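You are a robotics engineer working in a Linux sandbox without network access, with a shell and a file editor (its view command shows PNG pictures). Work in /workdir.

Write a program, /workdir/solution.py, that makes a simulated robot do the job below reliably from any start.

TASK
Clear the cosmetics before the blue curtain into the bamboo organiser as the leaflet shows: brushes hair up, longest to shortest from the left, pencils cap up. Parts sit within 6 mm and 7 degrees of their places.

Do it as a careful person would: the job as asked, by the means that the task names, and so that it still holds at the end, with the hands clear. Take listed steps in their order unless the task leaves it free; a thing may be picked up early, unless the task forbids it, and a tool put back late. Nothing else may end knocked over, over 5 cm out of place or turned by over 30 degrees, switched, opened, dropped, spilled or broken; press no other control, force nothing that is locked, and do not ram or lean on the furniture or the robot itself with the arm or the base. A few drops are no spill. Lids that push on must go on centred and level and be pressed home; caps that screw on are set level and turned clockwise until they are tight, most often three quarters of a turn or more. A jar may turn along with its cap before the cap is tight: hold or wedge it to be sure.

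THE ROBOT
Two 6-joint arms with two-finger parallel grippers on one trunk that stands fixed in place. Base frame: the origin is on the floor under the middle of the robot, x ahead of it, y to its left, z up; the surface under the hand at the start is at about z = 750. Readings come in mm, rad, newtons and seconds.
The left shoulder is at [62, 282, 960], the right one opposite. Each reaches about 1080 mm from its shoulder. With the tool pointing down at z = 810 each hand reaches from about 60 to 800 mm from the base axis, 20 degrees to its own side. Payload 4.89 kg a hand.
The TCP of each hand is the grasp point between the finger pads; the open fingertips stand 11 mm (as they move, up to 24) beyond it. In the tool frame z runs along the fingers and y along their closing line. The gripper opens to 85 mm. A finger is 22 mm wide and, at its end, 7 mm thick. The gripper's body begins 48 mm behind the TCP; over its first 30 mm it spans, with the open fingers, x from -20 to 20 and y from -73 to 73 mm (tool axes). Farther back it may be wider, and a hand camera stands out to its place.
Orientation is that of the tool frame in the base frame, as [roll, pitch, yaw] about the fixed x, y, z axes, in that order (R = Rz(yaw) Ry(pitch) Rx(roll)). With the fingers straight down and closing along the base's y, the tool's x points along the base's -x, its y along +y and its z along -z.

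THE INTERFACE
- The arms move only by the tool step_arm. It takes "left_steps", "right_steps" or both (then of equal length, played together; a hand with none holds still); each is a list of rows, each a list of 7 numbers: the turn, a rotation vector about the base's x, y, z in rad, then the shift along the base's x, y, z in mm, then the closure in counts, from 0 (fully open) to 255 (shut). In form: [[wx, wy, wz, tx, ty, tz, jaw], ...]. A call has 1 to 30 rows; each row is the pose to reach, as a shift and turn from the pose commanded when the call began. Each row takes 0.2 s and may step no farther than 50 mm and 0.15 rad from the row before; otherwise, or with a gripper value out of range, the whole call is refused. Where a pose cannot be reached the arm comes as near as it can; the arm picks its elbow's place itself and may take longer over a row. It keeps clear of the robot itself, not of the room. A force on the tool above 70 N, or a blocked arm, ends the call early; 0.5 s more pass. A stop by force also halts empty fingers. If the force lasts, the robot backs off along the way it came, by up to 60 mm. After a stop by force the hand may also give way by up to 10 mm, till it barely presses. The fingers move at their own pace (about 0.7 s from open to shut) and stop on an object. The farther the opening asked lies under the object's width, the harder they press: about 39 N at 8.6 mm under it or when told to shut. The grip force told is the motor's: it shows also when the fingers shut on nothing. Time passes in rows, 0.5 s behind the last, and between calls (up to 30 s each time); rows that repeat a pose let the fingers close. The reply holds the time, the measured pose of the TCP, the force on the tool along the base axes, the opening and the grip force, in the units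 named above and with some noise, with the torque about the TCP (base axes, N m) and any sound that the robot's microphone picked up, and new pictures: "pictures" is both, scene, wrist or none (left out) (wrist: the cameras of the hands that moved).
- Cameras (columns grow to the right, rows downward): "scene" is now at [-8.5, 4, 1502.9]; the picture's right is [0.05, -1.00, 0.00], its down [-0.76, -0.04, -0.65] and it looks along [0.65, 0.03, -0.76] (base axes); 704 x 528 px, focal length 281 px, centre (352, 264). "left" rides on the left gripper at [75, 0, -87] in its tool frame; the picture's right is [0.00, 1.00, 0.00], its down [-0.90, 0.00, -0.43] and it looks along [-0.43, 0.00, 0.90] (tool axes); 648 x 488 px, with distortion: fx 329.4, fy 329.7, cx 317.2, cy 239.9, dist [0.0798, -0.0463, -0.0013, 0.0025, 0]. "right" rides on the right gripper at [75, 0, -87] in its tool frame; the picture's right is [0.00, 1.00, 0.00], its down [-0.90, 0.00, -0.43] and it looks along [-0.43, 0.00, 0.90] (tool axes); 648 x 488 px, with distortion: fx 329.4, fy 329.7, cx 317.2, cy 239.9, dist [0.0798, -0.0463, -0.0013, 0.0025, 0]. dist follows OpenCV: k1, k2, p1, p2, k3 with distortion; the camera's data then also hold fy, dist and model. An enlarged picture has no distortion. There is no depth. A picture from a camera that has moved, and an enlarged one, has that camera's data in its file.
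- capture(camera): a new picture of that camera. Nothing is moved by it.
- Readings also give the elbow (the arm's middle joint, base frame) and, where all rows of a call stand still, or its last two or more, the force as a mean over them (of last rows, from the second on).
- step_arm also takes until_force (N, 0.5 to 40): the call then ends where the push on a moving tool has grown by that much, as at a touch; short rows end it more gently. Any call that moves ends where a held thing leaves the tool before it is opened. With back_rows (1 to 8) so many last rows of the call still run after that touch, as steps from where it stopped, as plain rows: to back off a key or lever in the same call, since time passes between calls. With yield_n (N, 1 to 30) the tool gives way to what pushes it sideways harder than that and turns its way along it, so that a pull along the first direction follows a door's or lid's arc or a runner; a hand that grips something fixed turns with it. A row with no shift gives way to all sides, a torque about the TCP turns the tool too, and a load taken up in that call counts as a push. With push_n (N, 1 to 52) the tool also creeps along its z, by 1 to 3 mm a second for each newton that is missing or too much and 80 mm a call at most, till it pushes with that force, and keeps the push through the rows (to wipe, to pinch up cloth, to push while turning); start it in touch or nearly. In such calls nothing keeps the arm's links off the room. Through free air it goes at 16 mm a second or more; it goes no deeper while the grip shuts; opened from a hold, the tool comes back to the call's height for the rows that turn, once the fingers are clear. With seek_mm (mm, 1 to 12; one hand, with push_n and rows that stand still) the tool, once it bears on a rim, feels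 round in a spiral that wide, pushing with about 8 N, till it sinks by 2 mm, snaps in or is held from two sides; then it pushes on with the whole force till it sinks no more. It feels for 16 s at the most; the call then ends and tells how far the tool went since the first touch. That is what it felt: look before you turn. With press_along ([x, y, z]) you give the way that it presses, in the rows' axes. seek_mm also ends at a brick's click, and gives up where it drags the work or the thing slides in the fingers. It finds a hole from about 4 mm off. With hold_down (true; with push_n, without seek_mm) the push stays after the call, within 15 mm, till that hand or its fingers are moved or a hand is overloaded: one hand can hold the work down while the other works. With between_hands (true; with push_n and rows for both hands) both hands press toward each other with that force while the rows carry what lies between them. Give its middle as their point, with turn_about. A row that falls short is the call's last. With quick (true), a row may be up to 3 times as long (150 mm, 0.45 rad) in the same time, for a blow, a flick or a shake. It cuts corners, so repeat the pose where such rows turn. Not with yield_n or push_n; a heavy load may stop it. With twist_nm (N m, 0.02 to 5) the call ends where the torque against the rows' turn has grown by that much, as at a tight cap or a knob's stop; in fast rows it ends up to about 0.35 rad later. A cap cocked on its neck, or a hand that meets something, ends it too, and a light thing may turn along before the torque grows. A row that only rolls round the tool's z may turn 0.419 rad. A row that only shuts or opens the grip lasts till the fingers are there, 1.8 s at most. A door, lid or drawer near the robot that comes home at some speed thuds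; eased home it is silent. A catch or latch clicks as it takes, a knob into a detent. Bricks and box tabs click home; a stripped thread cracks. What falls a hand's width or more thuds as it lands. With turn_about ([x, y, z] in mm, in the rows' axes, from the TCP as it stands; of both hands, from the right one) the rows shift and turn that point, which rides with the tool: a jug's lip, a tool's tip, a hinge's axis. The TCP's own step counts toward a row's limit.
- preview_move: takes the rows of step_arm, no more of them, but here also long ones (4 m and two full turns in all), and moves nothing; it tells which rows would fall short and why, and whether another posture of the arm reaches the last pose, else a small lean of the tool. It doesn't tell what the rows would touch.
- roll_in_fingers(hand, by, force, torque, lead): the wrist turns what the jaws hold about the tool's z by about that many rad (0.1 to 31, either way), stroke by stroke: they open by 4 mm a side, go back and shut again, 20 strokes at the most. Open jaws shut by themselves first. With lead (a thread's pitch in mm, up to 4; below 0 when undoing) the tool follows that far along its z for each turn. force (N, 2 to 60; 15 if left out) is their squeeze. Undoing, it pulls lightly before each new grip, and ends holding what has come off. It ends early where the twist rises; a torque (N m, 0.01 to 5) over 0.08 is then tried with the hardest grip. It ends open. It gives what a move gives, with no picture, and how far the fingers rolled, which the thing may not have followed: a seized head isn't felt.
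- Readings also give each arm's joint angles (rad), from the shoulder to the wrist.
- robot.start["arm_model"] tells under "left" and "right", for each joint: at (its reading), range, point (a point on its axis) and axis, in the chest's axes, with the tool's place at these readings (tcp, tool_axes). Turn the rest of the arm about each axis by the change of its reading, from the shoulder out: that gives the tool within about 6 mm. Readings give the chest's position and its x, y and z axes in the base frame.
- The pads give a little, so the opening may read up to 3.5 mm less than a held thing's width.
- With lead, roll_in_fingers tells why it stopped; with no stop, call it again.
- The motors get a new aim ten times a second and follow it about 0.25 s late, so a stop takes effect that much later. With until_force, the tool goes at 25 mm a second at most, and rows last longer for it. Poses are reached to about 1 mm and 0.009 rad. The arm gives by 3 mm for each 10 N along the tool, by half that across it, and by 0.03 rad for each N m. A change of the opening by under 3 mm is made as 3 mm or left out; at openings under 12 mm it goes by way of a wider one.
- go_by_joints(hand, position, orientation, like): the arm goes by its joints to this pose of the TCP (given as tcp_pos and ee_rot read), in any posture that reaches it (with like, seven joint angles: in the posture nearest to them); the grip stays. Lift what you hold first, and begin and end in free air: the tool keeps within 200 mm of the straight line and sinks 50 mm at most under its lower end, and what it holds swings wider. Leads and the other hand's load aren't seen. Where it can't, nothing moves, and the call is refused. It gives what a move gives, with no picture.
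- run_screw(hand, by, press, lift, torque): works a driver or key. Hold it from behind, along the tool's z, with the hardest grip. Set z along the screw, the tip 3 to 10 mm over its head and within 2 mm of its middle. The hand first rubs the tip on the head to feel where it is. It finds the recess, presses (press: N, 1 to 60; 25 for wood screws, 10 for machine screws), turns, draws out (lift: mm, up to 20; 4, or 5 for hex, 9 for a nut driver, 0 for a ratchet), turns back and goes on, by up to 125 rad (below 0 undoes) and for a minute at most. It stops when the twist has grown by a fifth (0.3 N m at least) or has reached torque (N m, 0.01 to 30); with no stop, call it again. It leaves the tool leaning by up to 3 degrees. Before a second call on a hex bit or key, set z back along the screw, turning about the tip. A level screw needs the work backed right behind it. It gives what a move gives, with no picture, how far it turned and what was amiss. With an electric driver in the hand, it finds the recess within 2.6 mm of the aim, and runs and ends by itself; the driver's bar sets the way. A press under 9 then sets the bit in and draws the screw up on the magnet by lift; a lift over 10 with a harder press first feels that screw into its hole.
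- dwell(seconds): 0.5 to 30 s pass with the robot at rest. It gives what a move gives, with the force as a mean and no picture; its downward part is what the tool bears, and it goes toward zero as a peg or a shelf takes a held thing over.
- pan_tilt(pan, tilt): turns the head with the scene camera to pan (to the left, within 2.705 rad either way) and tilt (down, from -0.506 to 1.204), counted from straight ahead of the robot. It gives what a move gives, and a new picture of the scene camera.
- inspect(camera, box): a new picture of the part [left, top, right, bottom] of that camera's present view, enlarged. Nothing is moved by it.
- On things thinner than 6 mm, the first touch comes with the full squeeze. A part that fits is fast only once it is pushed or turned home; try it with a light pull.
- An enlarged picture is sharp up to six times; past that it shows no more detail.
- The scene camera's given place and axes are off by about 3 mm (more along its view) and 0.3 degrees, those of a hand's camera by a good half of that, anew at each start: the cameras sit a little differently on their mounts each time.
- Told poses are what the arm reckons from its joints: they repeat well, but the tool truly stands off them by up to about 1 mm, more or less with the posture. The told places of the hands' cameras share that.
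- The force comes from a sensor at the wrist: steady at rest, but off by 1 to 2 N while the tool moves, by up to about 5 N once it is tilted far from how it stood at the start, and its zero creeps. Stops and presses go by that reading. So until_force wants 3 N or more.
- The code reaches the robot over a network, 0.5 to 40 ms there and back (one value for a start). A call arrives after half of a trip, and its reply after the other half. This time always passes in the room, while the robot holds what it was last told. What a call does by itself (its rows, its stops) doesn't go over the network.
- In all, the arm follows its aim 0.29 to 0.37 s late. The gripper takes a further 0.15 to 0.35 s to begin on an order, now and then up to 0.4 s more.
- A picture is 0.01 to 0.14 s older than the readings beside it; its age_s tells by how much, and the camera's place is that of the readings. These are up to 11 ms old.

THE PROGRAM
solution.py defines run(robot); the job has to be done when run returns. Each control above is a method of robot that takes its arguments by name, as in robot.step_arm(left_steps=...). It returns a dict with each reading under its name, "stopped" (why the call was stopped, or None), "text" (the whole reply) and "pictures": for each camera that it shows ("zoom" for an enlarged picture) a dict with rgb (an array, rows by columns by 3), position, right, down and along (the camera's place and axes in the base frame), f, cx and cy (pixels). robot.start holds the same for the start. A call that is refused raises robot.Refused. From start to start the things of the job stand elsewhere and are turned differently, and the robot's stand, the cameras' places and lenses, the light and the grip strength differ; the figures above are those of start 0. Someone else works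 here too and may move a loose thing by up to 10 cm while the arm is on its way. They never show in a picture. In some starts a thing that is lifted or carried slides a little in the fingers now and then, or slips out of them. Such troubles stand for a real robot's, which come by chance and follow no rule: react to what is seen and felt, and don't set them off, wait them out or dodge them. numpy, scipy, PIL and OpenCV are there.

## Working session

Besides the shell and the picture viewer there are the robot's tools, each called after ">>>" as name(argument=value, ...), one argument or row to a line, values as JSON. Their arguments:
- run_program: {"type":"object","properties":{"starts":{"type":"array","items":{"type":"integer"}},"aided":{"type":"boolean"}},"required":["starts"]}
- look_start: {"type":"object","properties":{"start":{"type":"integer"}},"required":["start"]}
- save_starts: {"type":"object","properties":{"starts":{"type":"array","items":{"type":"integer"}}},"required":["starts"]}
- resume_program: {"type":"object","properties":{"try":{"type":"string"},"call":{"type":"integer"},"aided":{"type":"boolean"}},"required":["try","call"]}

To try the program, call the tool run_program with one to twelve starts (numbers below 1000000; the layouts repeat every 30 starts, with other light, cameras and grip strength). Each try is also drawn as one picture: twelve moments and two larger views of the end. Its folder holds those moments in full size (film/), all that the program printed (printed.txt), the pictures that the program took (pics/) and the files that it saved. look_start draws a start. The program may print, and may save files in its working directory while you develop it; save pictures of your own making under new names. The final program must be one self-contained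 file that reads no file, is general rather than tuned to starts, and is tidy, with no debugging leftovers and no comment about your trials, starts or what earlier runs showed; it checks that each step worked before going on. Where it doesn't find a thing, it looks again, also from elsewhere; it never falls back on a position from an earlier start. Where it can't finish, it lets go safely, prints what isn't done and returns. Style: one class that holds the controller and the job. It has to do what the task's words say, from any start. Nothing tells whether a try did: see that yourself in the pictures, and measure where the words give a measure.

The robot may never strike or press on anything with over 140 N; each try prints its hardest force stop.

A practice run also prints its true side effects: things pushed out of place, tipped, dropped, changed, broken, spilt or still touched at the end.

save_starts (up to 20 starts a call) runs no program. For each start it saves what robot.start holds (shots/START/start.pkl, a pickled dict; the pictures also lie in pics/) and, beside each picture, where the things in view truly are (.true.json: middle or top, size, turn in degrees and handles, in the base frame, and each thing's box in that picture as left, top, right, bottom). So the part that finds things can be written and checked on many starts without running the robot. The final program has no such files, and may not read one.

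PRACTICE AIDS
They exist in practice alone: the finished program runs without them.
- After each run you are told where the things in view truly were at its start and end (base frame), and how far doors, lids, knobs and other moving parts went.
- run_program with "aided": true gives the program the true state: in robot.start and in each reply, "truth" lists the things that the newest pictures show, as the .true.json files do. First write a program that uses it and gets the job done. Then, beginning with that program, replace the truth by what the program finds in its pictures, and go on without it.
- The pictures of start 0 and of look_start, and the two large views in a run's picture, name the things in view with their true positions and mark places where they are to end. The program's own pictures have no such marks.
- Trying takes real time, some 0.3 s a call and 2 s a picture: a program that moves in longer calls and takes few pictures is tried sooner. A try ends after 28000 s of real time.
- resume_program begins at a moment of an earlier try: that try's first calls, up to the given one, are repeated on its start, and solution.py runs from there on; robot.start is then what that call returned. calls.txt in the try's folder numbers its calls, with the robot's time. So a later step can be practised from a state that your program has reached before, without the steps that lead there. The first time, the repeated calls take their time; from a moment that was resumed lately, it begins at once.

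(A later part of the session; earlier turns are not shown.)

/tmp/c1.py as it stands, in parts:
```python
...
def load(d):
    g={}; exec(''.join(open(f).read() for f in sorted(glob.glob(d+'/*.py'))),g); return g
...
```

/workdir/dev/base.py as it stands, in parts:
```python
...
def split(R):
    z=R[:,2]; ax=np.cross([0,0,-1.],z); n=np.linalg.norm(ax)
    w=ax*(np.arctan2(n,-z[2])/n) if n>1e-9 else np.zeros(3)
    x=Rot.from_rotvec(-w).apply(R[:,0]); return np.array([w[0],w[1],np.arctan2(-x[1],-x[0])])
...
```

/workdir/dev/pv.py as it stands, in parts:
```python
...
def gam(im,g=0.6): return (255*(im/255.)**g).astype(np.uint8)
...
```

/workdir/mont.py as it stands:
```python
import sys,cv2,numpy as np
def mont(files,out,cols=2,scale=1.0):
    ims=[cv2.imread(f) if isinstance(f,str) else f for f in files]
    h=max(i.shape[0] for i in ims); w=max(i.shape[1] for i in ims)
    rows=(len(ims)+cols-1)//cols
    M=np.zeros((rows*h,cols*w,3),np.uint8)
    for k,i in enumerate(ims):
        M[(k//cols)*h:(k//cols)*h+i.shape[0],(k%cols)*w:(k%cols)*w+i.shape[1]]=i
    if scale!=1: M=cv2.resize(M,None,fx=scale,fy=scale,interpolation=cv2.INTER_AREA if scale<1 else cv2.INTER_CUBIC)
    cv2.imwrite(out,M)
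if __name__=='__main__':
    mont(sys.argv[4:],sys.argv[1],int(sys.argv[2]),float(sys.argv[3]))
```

```bash
cd /workdir; sed -n 1161,2093p solution.py
```

```text
class Tidier:
    """Holds the controller, what is known of the table, and the steps of the job."""

    def __init__(self, robot):
        self.robot = robot
        self.readings = dict(robot.start)
        self.things = [Thing(name) for name in THINGS]
        self.gap = {'left': 85.0, 'right': 85.0}
        self.mount = {'left': np.zeros(6), 'right': np.zeros(6), 'scene': np.zeros(6)}
        self.home = None  # where the organiser was first found; the room is laid out from it
        self.site = None  # where the organiser is now
        self.site_known = False
        self.head = None  # the head camera's whole view
        self.failed = {'left': [], 'right': []}  # tool poses of grips that did not work
        self.cramped = False  # whether, for want of room, a hand may graze a fold or a brush
        self.doubtful = True  # whether something has left the place where it was known

    def loose(self):
        return [thing for thing in self.things if thing.pose is not None and not thing.stowed]

    def missing(self):
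        return [thing for thing in self.things if thing.pose is None and thing.held is None]

    def move_site(self, site):
        """Notes a new place of the organiser, and with it of what stands in it."""
        for thing in self.things:
            if thing.stowed:
                thing.pose = site @ np.linalg.inv(self.site) @ thing.pose
        self.site = site

    def in_hole(self, thing):
        return thing.pose is not None and near(thing.pose, self.seat(thing), 10, np.pi)

    def lose(self, thing):
        thing.pose, thing.held, thing.stowed, thing.measured = None, None, False, False
        self.doubtful = True

    def reject(self, thing):
        """Gives up a place at which a close look does not show the thing."""
        if not thing.measured:
            thing.decoys.append(middle(thing))
        self.lose(thing)

    # ------------------------------------------------------------ planning

    def obstacles(self, *but):
        if self.home is None:
            return []
        solids = room_solids(self.home, 25 * self.cramped) + organiser_solids(self.site)
        if not self.site_known:  # it may have been pushed toward the loose things
            solids += organiser_solids(shifted(self.site, (0, -100, 0)))
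        for thing in self.things:
            if thing.pose is not None and thing not in but:
                solids += thing_solids(thing, thing.pose, 2.0 if thing.stowed else 1.0)
        return solids

    def seat(self, thing):
        """The thing's pose in its hole."""
        return self.site @ pose((*thing.hole[:2], FLOOR)) @ pose(*thing.slant)

    def grips(self, side, thing, at, to_stand, solids):
        """The grips that this hand can reach freely, best first."""
        tools, costs = grip_options(thing, at, to_stand)
        failures = sum(near(tools, tool, 30, 0.35) for tool in self.failed[side])
        costs += np.where(failures < 2, 2.0 * failures, np.inf)
        own = [] if thing.lies else thing_solids(thing, at, -1.0)
        found = []
        for tight in (False, True):
            gap = opening(thing, tight)
            room = clearance(side, tools, gap, solids[1:],
                             lifts=(0, 9, 25, 50, look_height(thing)), enough=8.0)
            below = clearance(side, tools, gap, solids[:1] + own, lifts=(1, 25, 50, 75), enough=1.0)
            room[below < 0] = -99
            found += [SimpleNamespace(side=side, to_stand=to_stand, index=k, tool=tools[k], gap=gap,
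                                      room=room[k], merit=min(room[k], 6) - costs[k] - 2.5 * tight)
                      for k in np.flatnonzero((room >= 0) & np.isfinite(costs))]
            if found and max(grip.room for grip in found) > 3:
                break
        return sorted(found, key=lambda grip: -grip.merit)

    def seating(self, thing, held, solids):
        """The best tool pose that has the held thing in its hole, and the slack there."""
        count = thing.turns or 36
        tools = np.array([self.seat(thing) @ spin(2 * np.pi * k / count) @ np.linalg.inv(held)
                          for k in range(count)])
        room = clearance('left', tools, opening(thing, True), solids,
                         lifts=(0, thing.depth / 2, thing.depth + 12), enough=8.0)
        room[~arm_balls('left', drawn_back(thing, tools))[1]] = -99
        yaws = np.arctan2(-tools[:, 0, 1], tools[:, 1, 1])
        best = np.argmax(np.minimum(room, 6) - 1.5 * np.abs(yaws) - 50 * (room < 0))
        return tools[best], room[best]

    def plan_stow(self, thing, at, solids):
        """The left hand's best move that takes a thing resting at a pose straight to its hole."""
        best = None
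        for grip in self.grips('left', thing, at, True, solids):
            if best and grip.merit <= best.merit:
                break
            room = self.seating(thing, np.linalg.inv(grip.tool) @ at, solids)[1]
            merit = grip.merit + 0.7 * (min(room, 5) - 5) - 6 * (min(grip.room, room) < SNUG)
            if room >= -2.5 * self.cramped and (not best or merit > best.merit):
                best = Move(thing, grip, None, min(grip.room, room), merit)
        return best

    def free_spots(self, thing, at, solids):
        """Poses on the clear front of the table for a thing taken up at a pose, best first."""
        yaws = np.arange(0, 2 * np.pi, np.pi / 6)
        grid = np.array(list(itertools.product(range(-90, 91, 20), range(-620, -219, 25), yaws)))
        places = carry(self.home, grid * (1, 1, 0))
        roll = spin(np.arctan2(at[2, 1], -at[2, 0]) if thing.lies else 0)
        turned = {yaw: resting_pose(thing, 0, 0, yaw) @ roll for yaw in yaws}
        spots = np.array([shifted(turned[yaw], place) for place, yaw in zip(places, grid[:, 2])])
        balls = placed_balls(spots, thing_balls(thing)[::1 if thing.lies else 3])
        edge = (balls[..., 0] - balls[..., 3]).min(1) - self.home[0, 3] - EDGE
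        room = np.minimum(slack(balls, solids[1:], 35.0), edge - 8)
        costs = np.hypot(grid[:, 0] + 20, grid[:, 1] + 330) / 8 - room
        costs += 3 * np.abs(wrap(grid[:, 2] - heading(thing, at)))
        return [spots[k] for k in np.argsort(costs, kind='stable') if room[k] > 8]

    def obstacles_then(self, thing):
        """The obstacles as they will be when it is this thing's turn."""
        earlier = [other for other in self.things[:self.things.index(thing)] if not other.stowed]
        return self.obstacles(thing, *earlier) + [
            part for other in earlier for part in thing_solids(other, self.seat(other), 2.0)]

    def ferry_grips(self, thing, solids):
        """The grips of both hands for carrying a thing as it rests, best first."""
        grips = [grip for side in SIDES
                 for grip in self.grips(side, thing, thing.pose, False, solids)]
        grips.sort(key=lambda grip: (grip.room < SNUG, -grip.merit - 2 * (grip.side == 'left')))
        return grips

    def plan_ferry(self, thing, spared=()):
        """A move to a spot, off the spared room, from where the left hand can stow the thing."""
        solids, later, onward, best = self.obstacles(thing), self.obstacles_then(thing), {}, None
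        grips = self.ferry_grips(thing, solids)
        spots = self.free_spots(thing, thing.pose, solids + list(spared)) if grips else []
        for grip in grips[:40] if spots else []:
            puts = np.array(spots) @ np.linalg.inv(thing.pose) @ grip.tool
            for k in self.open_spots(grip, puts, solids):
                telling = spots[k] if thing.lies or thing.turns else spots[k][:, 3]
                key = np.round(telling, 2).tobytes()
                if key not in onward and len(onward) < 150:
                    onward[key] = self.plan_stow(thing, spots[k], later)
                then = onward.get(key)
                if then and (not best or then.merit + grip.merit > best.merit):
                    best = Move(thing, grip, spots[k], min(grip.room, then.room),
                                then.merit + grip.merit)
                if then and then.merit > GOOD_GRIP:
                    return best
        return best

    @staticmethod
    def open_spots(grip, puts, solids):
        """Yields the indices of the tool poses at which this grip can let go."""
        for first in range(0, len(puts), 100):
            room = clearance(grip.side, puts[first:first + 100], grip.gap, solids[1:],
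                             lifts=(0, 25, 60), enough=8.0)
            yield from first + np.flatnonzero(room > 5)

    def easy_grip(self, thing, solids):
        return next((grip for grip in self.ferry_grips(thing, solids) if grip.room >= SNUG), None)

    def blockers(self, thing):
        """Yields the least groups of neighbours that keep the hand off a thing, with grips."""
        shape = placed_balls(thing.pose[None], thing_balls(thing))
        others = sorted((other for other in self.loose() if other is not thing),
                        key=lambda other: slack(shape, thing_solids(other, other.pose), 150.0)[0])
        enough = []
        for count in range(1, 5):
            for group in itertools.combinations(others[:5], count):
                if not any(smaller <= set(group) for smaller in enough):
                    grip = self.easy_grip(thing, self.obstacles(thing, *group))
                    if grip:
                        enough.append(set(group))
                        yield group, grip

    def plan_clearing(self, thing, spared=(), depth=2):
        """The next move that gets a thing to a free spot: it, or first what is in its way."""
        if depth and not self.easy_grip(thing, self.obstacles(thing)):
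            for group, grip in self.blockers(thing):
                room = [*spared, *hand_solids(grip.tool, grip.gap)]
                for deeper, other in itertools.product(range(depth), group):
                    aside = self.plan_clearing(other, room, deeper)
                    if aside and aside.grip.room >= SNUG:
                        return aside
        return self.plan_ferry(thing, spared)

    def next_move(self, thing):
        """What to lift next so that this thing gets stowed, or None."""
        direct = self.plan_stow(thing, thing.pose, self.obstacles(thing))
        if not direct or direct.room < SNUG:
            move = self.plan_clearing(thing)
            if not direct or move and (move.thing is not thing or move.room > direct.room + 1):
                return move
        fixed = self.obstacles(*self.loose())
        filled = fixed + thing_solids(thing, self.seat(thing), 2.0)
        for other in self.loose():  # none may be shut in once this thing stands in its hole
            if (other is not thing and np.linalg.norm(middle(other) - self.seat(thing)[:3, 3]) < 250
                    and not self.easy_grip(other, filled) and self.ferry_grips(other, fixed)):
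                return self.plan_clearing(other) or direct
        return direct

    def plan_drag(self, thing):
        """The hand, tool pose and stroke that draw out a lying thing if no grip fits, or None."""
        solids = self.obstacles(thing)
        if not thing.lies or self.ferry_grips(thing, solids):
            return None
        across = unit(np.cross(thing.pose[:3, 2], UP))
        aside = np.array([shifted(thing.pose, way * across) for way in (15, -15)])
        rooms = slack(placed_balls(aside, thing_balls(thing)), solids[1:])
        options = drag_options(thing, across if rooms[0] > rooms[1] else -across)
        for (tool, stroke), side in itertools.product(options, SIDES):
            on_table = middle(thing)[0] + stroke[0] > self.home[0, 3] + EDGE + 25
            untried = not any(near(tool, tried, 3, 0.05) for tried in self.failed[side])
            room = clearance(side, [tool, shifted(tool, stroke)], 0, solids[1:], lifts=(0, 25, 60))
            if on_table and untried and room.min() > 0:
                return side, tool, stroke
        return None

    def low_route(self, side, ends, gap, load):
        """A clear chain of states on which a load keeps low and above the bare table, or None."""
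        solids, balls = self.obstacles(load), placed_balls(load.held[None], thing_balls(load))[0]

        def risk(tools):
            shadow = placed_balls(tools, balls[::3])
            risks = 1 + 10 * ((self.home[0, 3] + EDGE + 60 - shadow[..., 0].mean(1)) / 60).clip(0)
            for height in 12, 48:  # of what it would fall on
                shadow[..., 2] = TABLE + height
                risks += 3 * (1 - slack(shadow, solids[1:], 15.0).clip(0) / 15)
            return risks + 50 * np.exp(-clearance(side, tools, gap, solids, balls).clip(-20) / 4)

        lowest = ends + np.outer((carry_height(load), 15), np.eye(6)[2])
        lifts = np.arange(0, 150, 10)
        rooms = [clearance(side, [shifted(tool, lift * UP) for lift in lifts], gap, solids, balls)
                 for tool in to_tools(lowest)]
        for power in 2, 1.4, 1, 3:
            way = safest_way(lowest, lifts[np.argmax(np.array(rooms) > 5, 1)], power, risk)
            if clearance(side, trace(way, 10, 0.05), gap, solids, balls).min() > 3:
                return [ends[0], *way, ends[1]]
        return None

    def high_route(self, side, ends, gaps, load):
        """A clear chain of states that leads back if need be, up, across and down, or None."""
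        level, spare = (ends[0][2] + carry_height(load), 15) if load else (CRUISE, 0)
        solids = self.obstacles(load)
        balls = load and placed_balls(load.held[None], thing_balls(load))[0]
        best = 0.0, None

        def room(states, gap, step=15):
            return clearance(side, trace(states, step, 0.07), gap, solids, balls, enough=12.0).min()

        for back in (0,) if load else (0, 30, 60):
            start = ends[0] - back * np.r_[to_tools(ends)[0, :3, 2], 0, 0, 0]
            for rise in (0, 25, 55, 90, 140, 200) + (-40, -80) * (load is None):
                overs = [overhead(side, end, max(end[2] + spare, level + rise))
                         for end in (start, ends[1])]
                legs = [ends[0], start, overs[0]], [ends[1], overs[1]]
                if all(room(leg, gap, 10) >= min(room(leg[:1], gap), 2) - 3
                       for leg, gap in zip(legs, gaps)):
                    for across in crossings(side, overs, (0.85, 0.4) if load is None else (0.85,)):
                        least = room(across, gaps[1])
                        if least > best[0]:
                            best = least, [ends[0], start, *across, ends[1]]
                        if least >= 10:
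                            return best[1]
            if best[1]:
                break
        return best[1]

    def route(self, side, start, goal, gaps, load=None):
        """A clear chain of states between two poses; gaps holds the fingers' opening at both."""
        ends = np.array([to_state(start), to_state(goal)])
        outward = np.arctan2(*(ends[:, :2] - shoulder(side)[:2]).T[::-1])
< truncated lines 275-621 >
...all()
        self.doubtful = False

    def locate(self, thing):
        """Makes sure of what lies on the table. Returns whether this thing's place is known."""
        for attempt in range(4):
            if self.doubtful or thing.pose is None:
                self.survey(attempt)
            self.examine(thing)
            if thing.pose is not None:
                return True
        self.check_holes([thing])  # it may have slipped from the fingers into its hole
        return False

    # ------------------------------------------------------------ handling

    def holds(self, side, thing):
        """Whether the fingers are shut on the part of the thing that they are meant to hold."""
        return max(0.85 * girth(thing) - 5, 1) < self.width(side) < girth(thing) + 3

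    def is_empty(self, side):
        """Whether the fingers shut on nothing."""
        self.set_gap(side, 0)
        return self.width(side) < 1

    def has_swung(self, side, thing):
        """Whether a tall bottle has moved in the fingers. If so, notes how and lifts it clear."""
        if not thing.tall:
            return False
        tool = self.tool(side)
        at, score, _ = fit_held(self.view(side), thing, tool)
        if score < PRESENT + 0.08 or near(at, tool @ thing.held, 14, 0.15):
            return False
        thing.held = np.linalg.inv(tool) @ at
        self.rise(side, 25)
        return True

    def height_over(self, side, tool):
        return self.tool(side)[2, 3] - tool[2, 3]

    def rise(self, side, height):
        return self.glide(side, shifted(self.tool(side), height * UP), step=25)

    def aim(self, thing, grip):
        """Takes a last look from above the grip. Returns the tool pose to grip at, or None."""
        side, planned = grip.side, thing.pose
        above = shifted(grip.tool, look_height(thing) * UP)
        wide = 85 if clearance(side, above, 85, self.obstacles())[0] > 3 else grip.gap
        if not self.travel(side, above, gap=wide):
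            return None
        if abs(self.width(side) - wide) > 4:
            self.set_gap(side, wide)
        view = self.view(side)
        if thing.tall and thing.measured:  # a look from the side can only confirm the place
            at, score, _ = fit_resting(self.masked(view, thing), thing, thing.pose, 8, False)
            thing.measured = score > PRESENT and near(at, thing.pose, 5, 0.1)
        else:
            thing.measured = self.measure(side, view, thing)
        if not thing.measured:
            return None
        self.drop_absent(view, [other for other in self.loose() if other is not thing
                                and np.linalg.norm(middle(other) - grip.tool[:3, 3]) < 170])
        tool = grip_options(thing, thing.pose, grip.to_stand)[0][grip.index]
        room = clearance(side, tool, grip.gap, self.obstacles(thing)[1:], lifts=(0, 25, 60))[0]
        as_planned = near(tool, grip.tool, 10, 0.17) and near(thing.pose, planned, 30, 0.17)
        return tool if as_planned and room > -0.5 and not self.doubtful else None

    def grasp(self, thing, grip):
        """Takes a thing into the hand. Returns whether it is held."""
        side, tool = grip.side, self.aim(thing, grip)
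        if tool is None:
            return False
        height = self.height_over(side, tool)
        self.glide(side, shifted(tool, height * UP), gap=grip.gap)
        self.set_gap(side, grip.gap)
        free = not self.feel_down(side, shifted(tool, 3 * thing.lies * UP), 4.5, 4.0)
        if free and thing.lies:  # the fingertips find the table and stay just off it
            self.feel_down(side, shifted(tool, -4 * UP), 0.8)
            free = self.height_over(side, tool) < 1.5
            self.rise(side, 0.8)
        if free:
            self.set_gap(side, 0)
            if self.holds(side, thing):
                thing.held, thing.pose, thing.stowed = np.linalg.inv(tool) @ thing.pose, None, False
                return True
            self.set_gap(side, grip.gap)
        self.rise(side, height)
        thing.measured, self.doubtful = False, True
        return False

    def let_go(self, side, thing, gap):
        """Opens the fingers on a thing that rests, and notes where it was left."""
        thing.pose, thing.held = self.tool(side) @ thing.held, None
        self.set_gap(side, gap)

    def lay_down(self, thing, grip, spot):
        """Sets the held thing down at a free spot."""
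        side, held, there = grip.side, thing.held, False
        for _ in range(4):
            if not self.holds(side, thing):
                if self.is_empty(side):
                    return self.lose(thing)
                if thing.held is held:  # it has slid down and hangs by a thinner part
                    sag = thing.length - thing.grip[0] + 20
                    thing.held, there = held @ pose((0, 0, -sag)), False
                    self.rise(side, sag)
            above = shifted(spot @ np.linalg.inv(thing.held), 20 * UP)
            there = there or self.travel(side, above, thing)
        if thing.held is held and self.has_swung(side, thing):
            return self.put_aside(thing, grip, spot)
        tool = spot @ np.linalg.inv(held)
        foot = shifted(self.tool(side), -self.height_over(side, tool) * UP)
        if not self.feel_down(side, shifted(foot, 5 * UP), 2.5, 4.0):
            self.feel_down(side, shifted(foot, -5 * UP), 0.8)
        self.rise(side, 0.6)
        thing.measured = abs(self.height_over(side, tool)) < 3 and not thing.tall
        self.let_go(side, thing, grip.gap)
        self.rise(side, 60)
        thing.pose = spot
        if not there:
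            self.lose(thing)

    def put_aside(self, thing, grip, last_resort):
        """Sets the held thing down where there is room to take it up afresh."""
        solids = self.obstacles(thing)
        spots = np.array(self.free_spots(thing, last_resort, solids) + [last_resort])
        index = next(self.open_spots(grip, spots @ np.linalg.inv(thing.held), solids), -1)
        self.lay_down(thing, grip, spots[index])

    def drag(self, thing):
        """Draws a lying thing off a wall with shut fingertips. Returns whether it got to try."""
        plan = self.plan_drag(thing)
        if not plan:
            return False
        side, tool, stroke = plan
        self.failed[side].append(tool)  # so that it is not repeated if it achieves nothing
        if self.travel(side, shifted(tool, 60 * UP), gap=13):
            self.set_gap(side, 0)
            if not self.feel_down(side, shifted(tool, 4 * UP), 4.5, 4.0):
                self.feel_down(side, shifted(tool, -3 * UP), 0.8)
                self.glide(side, shifted(self.tool(side), stroke), step=2, push_n=7)
            self.rise(side, 60)
            self.set_gap(side, 13)
            self.lose(thing)
        return True

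    def look_at_hole(self, thing):
        """Checks from above a hole that the organiser has not moved, or follows it if by little."""
        view = self.view('left')
        hide_thing(view, thing, self.tool('left') @ thing.held)
        site, _, support = fit_organiser([self.masked(view, organiser=False)], self.site,
                                         (1, 1, 0, 0.004), 0, (3, 2, 1.5))
        if support > 0.4 and not near(site, self.site, 2, 0.015):
            self.move_site(site)
        self.site_known = support > 0.2
        return self.site_known

    def by_edges(self, thing):
        """Whether the left hand holds a square thing askew, by its edges."""
        return thing.square and self.width('left') > girth(thing) + 0.35

    def square_up(self, thing):
        """Feels for the faces of a square thing that stands askew in its hole, and turns it."""
        tool, gap = self.tool('left'), opening(thing, True)
        self.set_gap('left', gap)
        for turn in 0.2, -0.2:
            self.glide('left', tool @ thing.held @ spin(turn) @ np.linalg.inv(thing.held))
            self.set_gap('left', 0)
            if not self.by_edges(thing):
                break
            self.set_gap('left', gap)
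        self.glide('left', tool)

    def insert(self, thing):
        """Lowers the held thing into its hole and lets go. Returns whether it got there."""
        (tool, room), rim = self.seating(thing, thing.held, self.obstacles(thing)), thing.depth
        grip = np.linalg.inv(self.site) @ tool
        above = shifted(tool, (rim + 18) * UP)
        if (room < -3 or not self.travel('left', above, thing) or self.has_swung('left', thing)
                or not self.look_at_hole(thing)):
            return False
        # Height, step and force for passing the rim, going down the hole, and finding its bottom.
        stages = (rim - 6, 1.2, 4.0), (min(rim - 7, 7), 4.0, 7.0), (-8, 0.8, 3.0)
        for nudge in NUDGES:
            tool = shifted(self.site @ grip, nudge)
            above = shifted(tool, (rim + 12) * UP)
            if not (self.holds('left', thing) and self.glide('left', above, step=6)):
                return False
            for height, step, force in stages:
                if self.feel_down('left', shifted(tool, height * UP), step, force):
                    break
            if self.height_over('left', tool) < 0.55 * rim and self.holds('left', thing):
                if self.by_edges(thing):
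                    self.square_up(thing)
                self.let_go('left', thing, opening(thing, True))
                return True
            self.glide('left', above, step=10)
        self.site_known = False
        return False

    def measure_lean(self, thing, way):
        """Looks from the side how far a brush in its hole leans along a way."""
        for place, yaw, tilt in LEAN_STANDS:
            if self.travel('left', tool_pose(self.seat(thing)[:3, 3] + place, yaw, tilt), gap=85):
                aside = self.zoom('left', self.view('left'), surroundings(thing, thing.pose))
                at, score, _ = fit_leaning(self.masked(aside, thing), thing, thing.pose, way)
                if score > PRESENT + 0.1:
                    thing.pose = at
                    return

    def withdraw(self, thing):
        """Draws the open hand back from a thing in its hole, and checks how it stands there."""
        self.glide('left', drawn_back(thing, self.tool('left')), step=12)
        if thing.lean:  # a slack brush takes a moment to come to rest
            self.readings.update(self.robot.dwell(seconds=3))
        thing.stowed, front = True, self.view('left')
        if not self.stands_in_hole(thing, front):
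            self.check_holes([thing])
        elif thing.lean:
            self.measure_lean(thing, self.seat(thing)[:3, 3] - front.eye)
        if thing.stowed and thing.nozzle:
            thing.measured = False
            self.examine(thing)
            if thing.stowed and thing.pose[:3, 0] @ self.seat(thing)[:3, 0] < np.cos(0.07):
                thing.stowed = False

    def lift_out(self, thing, held):
        """Takes a brush out of its hole, held much as before. Returns whether it got to try."""
        gap, height = opening(thing, True), thing.depth + 18
        tip = pose((0, 0, fingertip(gap)))
        holds = [tip @ pose(turn=(0, -steeper, 0)) @ np.linalg.inv(tip) @ held
                 for steeper in (0, 0.15, 0.3)]
        options = list(itertools.product(holds, (0, -0.2, 0.2, -0.4, 0.4)))
        tools = [thing.pose @ spin(yaw) @ np.linalg.inv(hold) for hold, yaw in options]
        room = clearance('left', tools, gap, self.obstacles(thing), lifts=(0, height / 2, height))
        for k in np.argsort(-np.minimum(room, SNUG), kind='stable'):
            if room[k] > -1.5 and self.travel('left', drawn_back(thing, tools[k]), gap=gap):
                if not self.feel_down('left', tools[k], 4.0, 4.0):
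                    self.set_gap('left', 0)
                    thing.held, thing.pose, thing.stowed = options[k][0], None, False
                    self.glide('left', shifted(tools[k], height * UP), step=8)
                return True
        return False

    def set_in(self, thing, grip):
        """Sets the held thing into its hole, and a brush anew while it comes to lean too far."""
        origin = grip.tool @ thing.held
        for leniency in 1.0, 1.1, 1.2, 1.3, 1.3, 1.4, 1.5, np.inf:
            if thing.held is not None:
                held = thing.held
                if not self.insert(thing):
                    return self.put_aside(thing, grip, origin)
            self.withdraw(thing)
            leans = thing.stowed and thing.lean and tilt_of(thing.pose) > leniency * thing.lean
            if not (leans and self.lift_out(thing, held)):
                return

    def stow(self, thing):
        """Gets one thing into its hole, clearing the way to it if need be."""
        self.failed, self.cramped, thing.decoys = {'left': [], 'right': []}, False, []
        for _ in range(12):
            if thing.stowed or not (self.site_known or self.measure_organiser()):
                return
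            if not self.locate(thing):
                return
            move = self.next_move(thing)
            if not move:
                self.cramped = True
                move = self.next_move(thing)
            if not move:
                if self.drag(thing):
                    continue
                return
            load, grip, spot = move[:3]
            if not self.grasp(load, grip):
                self.failed[grip.side].append(grip.tool)
                self.examine(load)
            elif spot is None:
                self.set_in(load, grip)
            else:
                self.lay_down(load, grip, spot)

    def let_down(self):
        """Lowers whatever a hand still holds until it rests, and lets go of it."""
        for side in SIDES:
            if self.gap[side] == 0 and not self.is_empty(side):
                tool = self.tool(side)
                self.feel_down(side, shifted(tool, (TABLE - tool[2, 3]) * UP), 2.0)
                self.set_gap(side, min(self.width(side) + 14, 85))
                self.rise(side, 60)

    def work(self):
        """Does the job, going over it once more if the last look finds something amiss."""
        try:
            self.draw_back()
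            for _ in range(2):
                for _, tier in itertools.groupby(self.things, lambda thing: thing.depth):
                    for thing in list(tier) * 2:
                        self.stow(thing)
                if self.site_known:
                    self.check_holes([thing for thing in self.things if thing.stowed])
                if all(thing.stowed for thing in self.things):
                    break
        except self.robot.Refused as refusal:
            print('The robot refused a move:', refusal)
            self.let_down()
        self.park('right', 'left')
        left = [thing.name for thing in self.things if not thing.stowed]
        print('Not done: ' + ', '.join(left) if left else 'All is in the organiser.')


def run(robot):
    Tidier(robot).work()
```

```bash
cd /workdir; sed -n 1435,1785p solution.py
```

```text
        ends[:, 3] = outward + wrap(ends[:, 3] - outward)
        low = load and self.low_route(side, ends, gaps[0], load)
        return low or self.high_route(side, ends, gaps, load)

    # ------------------------------------------------------------ moving

    def tool(self, side):
        """The measured pose of a hand."""
        matrix = pose(self.readings[side + '_tcp_pos'])
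        matrix[:3, :3] = Rotation.from_euler('xyz', self.readings[side + '_ee_rot']).as_matrix()
        return matrix

    def width(self, side):
        """The measured opening of a hand."""
        return self.readings[side + '_grip_width']

    def play(self, side, tools, gaps=None, **options):
        """Sends the hand through these poses. Returns whether nothing stopped it."""
        gaps = np.broadcast_to(self.gap[side] if gaps is None else gaps, len(tools))
        counts = np.interp(gaps, (0, 5.5, 12, 18.8, 34.8, 52, 68.8, 85),
                           (255, 238, 220, 199, 150, 100, 50, 0))
        for first in range(0, len(tools), 23):  # so few rows turn by less than half a turn
            now, part = self.tool(side), slice(first, first + 23)
            if not near(now, tools[first], 49, 0.148):
                return False
            turns = Rotation.from_matrix(tools[part, :3, :3] @ now[:3, :3].T).as_rotvec()
            rows = np.column_stack([turns, tools[part, :3, 3] - now[:3, 3], counts[part]])
            self.readings.update(self.robot.step_arm(**{side + '_steps': rows.tolist()}, **options))
            self.gap[side] = float(gaps[part][-1])
            if self.readings['stopped']:
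                self.doubtful |= 'until_force' not in options
                if 'blocked' in self.readings['stopped']:  # this counts as two failed grips
                    self.failed[side] += [tools[-1]] * 2
                return False
        return True

    def glide(self, side, *goals, step=40.0, gap=None, **options):
        """Moves straight through nearby poses. Returns whether the last one was reached."""
        states = [to_state(self.tool(side))]
        for goal in goals:
            states.append(to_state(goal))
            states[-1][3] = states[-2][3] + wrap(states[-1][3] - states[-2][3])
        tools = trace(states, step, 0.12)
        return self.play(side, tools, gap, **options) and self.is_at(side, goals[-1])

    def is_at(self, side, goal):
        return near(self.tool(side), goal, 5, 0.05)

    def set_gap(self, side, gap):
        self.play(side, self.tool(side)[None], gap)

    def feel_down(self, side, goal, step, force=3.0):
        """Creeps toward a pose. Returns whether something was touched on the way."""
        return not self.glide(side, goal, step=step, until_force=force)

    def fly(self, side, goal, load=None, gap=None):
        """Goes to a pose by a clear route, with a thing in the hand or without."""
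        gaps = self.width(side), gap or self.width(side)
        chain = self.route(side, self.tool(side), goal, gaps, load)
        if chain is None:
            return False
        pace = (42, 0.125) if load is None else (30, 0.11) if load.lies else (15, 0.08)
        up = trace(chain[:3], *pace)
        narrowing = up[-1:] if gaps[1] < gaps[0] - 4 else up[:0]
        on = np.concatenate([narrowing, trace(chain[2:-1], *pace)])
        if load is None:
            on = np.concatenate([on, trace(chain[-2:], 30, 0.11), [goal]])
        gaps = [self.gap[side]] * len(up) + [gap or self.gap[side]] * len(on)
        if not self.play(side, np.concatenate([up, on]), gaps):
            return False
        return self.is_at(side, goal) if load is None else self.sink(side, goal)

    def sink(self, side, goal):
        """Feels a loaded hand's way down to a pose, and goes back up if it meets something."""
        start = self.tool(side)
        if self.feel_down(side, goal, 5.0, 6.0):
            self.glide(side, start, step=10)
            self.site_known = False
            return False
        return True

    def draw_back(self):
        """Takes the hands straight back from the curtains, whose places are not known yet."""
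        for side in SIDES:
            tool = self.tool(side)
            self.glide(side, shifted(tool, (PARKED[side][0] - tool[0, 3], 0, 0)), step=25)

    def park(self, *sides):
        """Takes hands out of the head camera's view and the other arm's way."""
        goals = {side: tool_pose(PARKED[side], 0) for side in sides}
        return all([self.is_at(side, goal) or self.fly(side, goal) for side, goal in goals.items()])

    def travel(self, side, goal, load=None, gap=None):
        """Goes to a pose once the other hand is out of the way."""
        return self.park(OTHER[side]) and self.fly(side, goal, load, gap)

    # ------------------------------------------------------------ looking

    def view(self, camera):
        """What a camera sees now."""
        picture = self.robot.capture(camera=camera)['pictures'][camera]
        return self.prepared(camera, picture)

    def prepared(self, camera, picture):
        view = remounted(make_view(picture), self.mount[camera])
        if camera in SIDES:
            hide_hand(view, self.tool(camera), self.width(camera))
        return view

    def zoom(self, camera, view, points, most=4.0):
        """The part of a camera's present view that shows these points, enlarged."""
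        pixels, size = project(view, points), np.array(view.free.shape[::-1])
        low, high = np.clip([pixels.min(0), pixels.max(0)], 0, size)
        half = size / 2 * np.clip(1.05 * np.max((high - low) / size), 1 / most, 0.98)
        centre = np.clip((low + high) / 2, half, size - half)
        box = [int(edge) for edge in (*(centre - half), *(centre + half))]
        return self.prepared(camera, self.robot.inspect(camera=camera, box=box)['pictures']['zoom'])

    def head_mosaic(self, points):
        """The head's view of these points, put together from enlarged tiles of equal exposure."""
        whole = self.robot.capture(camera='scene')['pictures']['scene']['rgb']
        pixels, size, tile = project(self.head, points), np.array(whole.shape[1::-1]), (128, 96)
        low, high = np.clip([pixels.min(0), pixels.max(0)], 0, size)
        counts = np.ceil((high - low) / tile - 0.1).astype(int).clip(1)
        first = np.clip((low + high - counts * tile) / 2, 0, size - counts * tile).astype(int)
        pictures = []
        for j, i in np.ndindex(*counts[::-1]):
            left, top = (first + np.multiply(tile, (i, j))).tolist()
            box = [left, top, left + tile[0], top + tile[1]]
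            picture = self.robot.inspect(camera='scene', box=box)['pictures']['zoom']
            gain = whole[top:box[3], left:box[2]].mean((0, 1)) / picture['rgb'].mean((0, 1))
            pictures.append({**picture, 'rgb': picture['rgb'] * gain})
        rows = np.reshape([one['rgb'] for one in pictures], (*counts[::-1], *whole.shape))
        mosaic = np.vstack([np.hstack(row) for row in rows])
        return self.prepared('scene', {**pictures[0], 'rgb': mosaic})

    def masked(self, view, subject=None, organiser=True):
        """A copy of a view in which what may hide the subject is marked."""
        view = SimpleNamespace(**vars(view) | dict(free=view.free.copy()))
        farthest = np.inf
        if subject and (self.in_hole(subject) or view.axes[2, 2] > -0.5):  # seen from the side
            farthest = np.linalg.norm((subject.pose[:3, 3] - view.eye)[:2])
        elif organiser:
            hide_organiser(view, self.site)
        for thing in self.things:
            if (thing.pose is not None and thing is not subject
                    and np.linalg.norm((thing.pose[:3, 3] - view.eye)[:2]) < farthest):
                hide_thing(view, thing, thing.pose)
        return view

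    def find_organiser(self):
        """Finds the organiser with the head camera, turning the head if need be."""
        for pan, tilt in (0.0, 0.8), (0.4, 0.8), (0.0, 0.6), (-0.4, 0.8):
            picture = self.robot.pan_tilt(pan=pan, tilt=tilt)['pictures']['scene']
            self.head = self.prepared('scene', picture)
            site = find_bamboo(self.head)
            if site is not None:
                close = self.zoom('scene', self.head, organiser_corners(site), 6.0)
                self.move_site(fit_organiser([close], site, (9, 9, 0, 0.04), 0, HEAD_REACHES)[0])
                return True
        return False

    def calibrate(self, side, stands, site_spread):
        """Looks at the organiser from several stands and fits it and the hand camera's mount."""
        views = []
        for place, yaw, tilt in stands:
            if self.travel(side, tool_pose(carry(self.site, place), yaw, tilt)):
                close = self.zoom(side, self.view(side), organiser_corners(self.site))
                views.append(self.masked(close, organiser=False))
        if len(views) < 2:
            return False
        reaches = (10, 7, 5, 4, 3, 2, 1.5) if max(site_spread) > 1 else (5, 4, 3, 2, 1.5)
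        site, mount, support = fit_organiser(views, self.site, site_spread, 1.7, reaches)
        if support < 0.4:
            return False
        self.move_site(site)
        self.mount[side] += mount
        return True

    def measure_organiser(self):
        """Measures the organiser, and by it how the three cameras sit on their mounts."""
        for _ in range(3):
            self.park('right', 'left')
            if not self.find_organiser():
                return False
            if self.home is None:
                self.home = pose(self.site[:3, 3] * (1, 1, 0))
            if self.calibrate('left', LEFT_STANDS, (5, 5, 0.4, 0.03)):
                break
        else:
            return False
        if np.linalg.norm(self.site[:2, 3] - self.home[:2, 3]) < 18:
            self.home = pose(self.site[:3, 3] * (1, 1, 0))
        self.park('left')
        close = self.zoom('scene', self.head, organiser_corners(self.site), 6.0)
        close = self.masked(close, organiser=False)
        self.mount['scene'] += fit_organiser([close], self.site, (0,) * 4, 3.0, HEAD_REACHES)[1]
        self.calibrate('right', RIGHT_STANDS, (0.3, 0.3, 0.3, 0.001))
        self.site_known = self.doubtful = True
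        return True

    def table_grid(self):
        """Points 2 mm apart on the table before the curtain."""
        x, y = np.meshgrid(np.arange(-128, 212, 2), np.arange(-850, -138, 2), indexing='ij')
        return np.dstack([x, y, 0 * x + TABLE]) + self.home[:3, 3]

    def search(self, *views):
        """Looks in these views for the things whose places are not known."""
        grid = self.table_grid()
        for names in SEARCH_ORDER:
            group = [thing for thing in self.missing() if thing.name in names]
            for thing, at, _ in identify(map(self.masked, views), group, grid) if group else ():
                thing.pose = at

    def scan(self, views):
        """Looks for missing jars and bottles by their outlines alone, the plainest first."""
        while views:
            open_views, grid = [self.masked(view) for view in views], self.table_grid()
            finds = [(*scan_table(open_views, thing, grid), thing)
                     for thing in self.missing() if not thing.lies]
            evidence, at, thing = max(finds, key=lambda find: find[0], default=(0, None, None))
            if evidence < 0.18:
                return
            thing.pose = at

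    def drop_absent(self, view, things):
        """Gives up the places of things that a view should show and does not."""
        for thing in things:
            at, score, share = fit_resting(self.masked(view, thing), thing, thing.pose, 3, False)
            if share > 0.6 and score < PRESENT:
                self.lose(thing)

    def look_down(self, point, attempt=0):
        """Takes a hand to where its camera looks down on a point. Returns which hand, or None."""
        solids, stands = self.obstacles(), []
        for side, short in itertools.product(SIDES, (15, 60, 105, 150)):
            way = unit((point - shoulder(side)) * (1, 1, 0))
            place = point * (1, 1, 0) - short * way + CRUISE * UP
            stand = tool_pose(place, np.arctan2(way[1], way[0]) / 2)
            if clearance(side, stand, 85, solids)[0] > 10:
                stands.append((side, stand))
        for side, stand in stands[attempt % max(len(stands), 1):]:
            if self.travel(side, stand, gap=85):
                return side
        return None

    def is_own_ferrule(self, view, thing, at):
        """Tells a black brush from its like by the ferrule, and gives the place to its owner."""
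        width = ferrule_width(view, thing, at)
        if not width:
            return False
        owner = min((other for other in self.things if other.ferrule),
                    key=lambda other: abs(np.log(2 * other.parts[-2][2] / width)))
        if owner is not thing and not (owner.measured or owner.stowed):
            centre = carry(at, (0, 0, thing.ferrule - owner.ferrule + owner.length / 2))
            owner.pose = resting_pose(owner, *centre[:2], heading(thing, at))
            self.lose(thing)
        return owner is thing

    def measure(self, side, view, thing):
        """Measures a resting thing that a hand's camera shows. Returns whether that worked."""
        open_view, at = self.masked(view, thing), thing.pose
        for _ in range(4):
            start, (at, score, share) = at, fit_resting(open_view, thing, at, 8, not thing.measured)
            if np.linalg.norm(middle(thing, at) - middle(thing, start)) < 7:
                break
        taken = any(overlap(thing, at, other, other.pose)
                    for other in self.loose() if other.measured and not thing.measured)
        if taken or share > 0.35 and score < PRESENT:
            self.reject(thing)
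        if taken or share < 0.2 or score < PRESENT:
            return False
        close = self.masked(self.zoom(side, view, surroundings(thing, at)), thing)
        rolls = (0, np.pi / 4) if thing.square and thing.lies else (0,)  # on a face or an edge
        at, score, _ = max((fit_resting(close, thing, at @ spin(roll), span, False)
                            for roll in rolls for span in (1.5, 7)), key=lambda fit: fit[1])
        if score < PRESENT + 0.05:
            return False
        if thing.ferrule and not thing.measured and not self.is_own_ferrule(close, thing, at):
            return False
        if thing.measured:
            turned = at if np.linalg.norm(middle(thing, at) - middle(thing)) < 8 else None
        else:
            turned = turned_right(close, thing, at)
        thing.measured = turned is not None
        thing.pose = turned if thing.measured else at
        return thing.measured

    def examine(self, thing):
        """Measures a thing from above, and with it those close by that are not measured yet."""
        for attempt in range(4):
            if thing.measured or thing.pose is None:
                return
            centre = middle(thing)
            side = self.look_down(centre, 2 * attempt + attempt // 2)
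            if side:
                view = self.view(side)
                for other in [thing] + [other for other in self.loose() if other is not thing]:
                    if (other.pose is not None and not other.measured
                            and np.linalg.norm((middle(other) - centre)[:2]) < 115):
                        self.measure(side, view, other)
        if thing.pose is not None and thing.lies and not thing.measured:
            self.reject(thing)

    def examine_all(self):
        for thing in sorted(self.loose(), key=lambda thing: -middle(thing)[1]):
            self.examine(thing)

    def stands_in_hole(self, thing, view):
        """Whether a view shows the thing in its hole; None if it shows too little of it."""
        known, stowed = thing.pose, thing.stowed
        thing.pose, thing.stowed = self.seat(thing), True
        if known is not None:
            thing.pose[:3, :3] = known[:3, :3]
        at, score, share = fit_leaning(self.masked(view, thing), thing, thing.pose)
        if share > 0.2 and score > PRESENT:
            thing.pose = at
            return True
        thing.pose, thing.stowed = known, stowed
        return False if share > 0.2 else None

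    def check_holes(self, things):
        """Looks at these things' holes from several stands; a thing that none shows is lost."""
        absent = set()
        for place, yaw, tilt in CHECK_STANDS:
            stand = tool_pose(carry(self.site, place), yaw, tilt)
            if things and self.travel('left', stand, gap=85):
                view = self.view('left')
                verdicts = {thing: self.stands_in_hole(thing, view) for thing in things}
                absent |= {thing for thing in things if verdicts[thing] is False}
                things = [thing for thing in things if not verdicts[thing]]
        for thing in absent.intersection(things):
            self.lose(thing)

    def survey(self, attempt):
        """Checks the whole table with the head camera; the hands look for what that misses."""
        self.park('right', 'left')
        view = self.head_mosaic(carry(self.home, TABLE_SPAN))
        self.drop_absent(view, self.loose())
        self.search(view)
        self.examine_all()
        if self.missing():
            sides = (self.look_down(carry(self.home, station), 2 * attempt) for station in STATIONS)
            views = [self.view(side) for side in sides if side]
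            self.scan(views)
            self.search(*views)
            self.examine_all()
        self.doubtful = False

    def locate(self, thing):
        """Makes sure of what lies on the table. Returns whether this thing's place is known."""
```

```bash
cd /workdir; cat dev/m11.py; ls runs/046_start258/pics | head -20; ls runs/046_start258/pics | wc -l; for d in runs/046_*; do echo "== $d $(tail -1 $d/calls.txt)"; ls $d/pics | grep scene.png | tr '\n' ' '; echo; done
```

```text
from lib import *
d=sys.argv[1]; a,b=int(sys.argv[2]),int(sys.argv[3])
calls=[(int(l.split()[0]),l.split()[1]) for l in open(d+'/calls.txt') if l.split()[0].isdigit() and l.split()[3] in ('capture','inspect','pan_tilt')]
files=sorted(glob.glob(d+'/pics/*.png'),key=lambda f:int(os.path.basename(f).split('_')[0]))[3:]
ims=[cv2.putText(cv2.resize(gam(load(f)['rgb'],.7)[:,:,::-1].copy(),(324,244)),f'{n} {t}',(4,16),0,.55,(0,255,255)) for (n,t),f in zip(calls,files) if a<=n<=b]
print(len(ims)); mont(ims[:36],'/workdir/pics/a.png',6)
000_left.json
000_left.png
000_right.json
000_right.png
000_scene.json
000_scene.png
006_scene.json
006_scene.png
007_zoom.json
007_zoom.png
009_left.json
009_left.png
010_zoom.json
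010_zoom.png
013_left.json
013_left.png
014_zoom.json
014_zoom.png
016_left.json
016_left.png
314
== runs/046_start255 539 1007.0 s step_arm
000_scene.png 006_scene.png 033_scene.png 
== runs/046_start256 533 1001.5 s step_arm
000_scene.png 006_scene.png 033_scene.png 
== runs/046_start257 537 971.2 s step_arm
000_scene.png 006_scene.png 035_scene.png 
== runs/046_start258 613 1140.6 s step_arm
000_scene.png 006_scene.png 033_scene.png 372_scene.png 
== runs/046_start259 573 1033.5 s step_arm
000_scene.png 006_scene.png 033_scene.png 
== runs/046_start260 506 907.7 s step_arm
000_scene.png 006_scene.png 033_scene.png 
== runs/046_start261 602 1143.6 s step_arm
000_scene.png 006_scene.png 033_scene.png 384_scene.png 
== runs/046_start262 555 1042.5 s step_arm
000_scene.png 006_scene.png 033_scene.png 
== runs/046_start263 603 1100.2 s step_arm
000_scene.png 006_scene.png 033_scene.png 472_scene.png 495_scene.png 
== runs/046_start264 542 1000.7 s step_arm
000_scene.png 006_scene.png 033_scene.png 
== runs/046_start265 524 951.4 s step_arm
000_scene.png 006_scene.png 030_scene.png 
== runs/046_start266 604 1101.5 s step_arm
000_scene.png 006_scene.png 033_scene.png 
```

```bash
cd /workdir; cat > dev/m15.py <<'EOF'
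from lib import *
d=sys.argv[1]; a,b=int(sys.argv[2]),int(sys.argv[3]); out=sys.argv[4]
files=sorted(glob.glob(d+'/pics/*.png'),key=lambda f:int(os.path.basename(f).split('_')[0]))
files=[f for f in files if a<=int(os.path.basename(f).split('_')[0])<=b]
ims=[cv2.putText(cv2.resize(gam(load(f)['rgb'],.7)[:,:,::-1].copy(),(324,244)),os.path.basename(f)[:-4],(4,16),0,.55,(0,255,255)) for f in files]
print(len(ims)); mont(ims[:36],out,6)
EOF
python3 dev/m15.py runs/046_start258 335 410 pics/s258.png; python3 dev/m15.py runs/046_start261 345 425 pics/s261.png; python3 dev/m15.py runs/046_start263 445 530 pics/s263.png
```

```text
19
18
27
```

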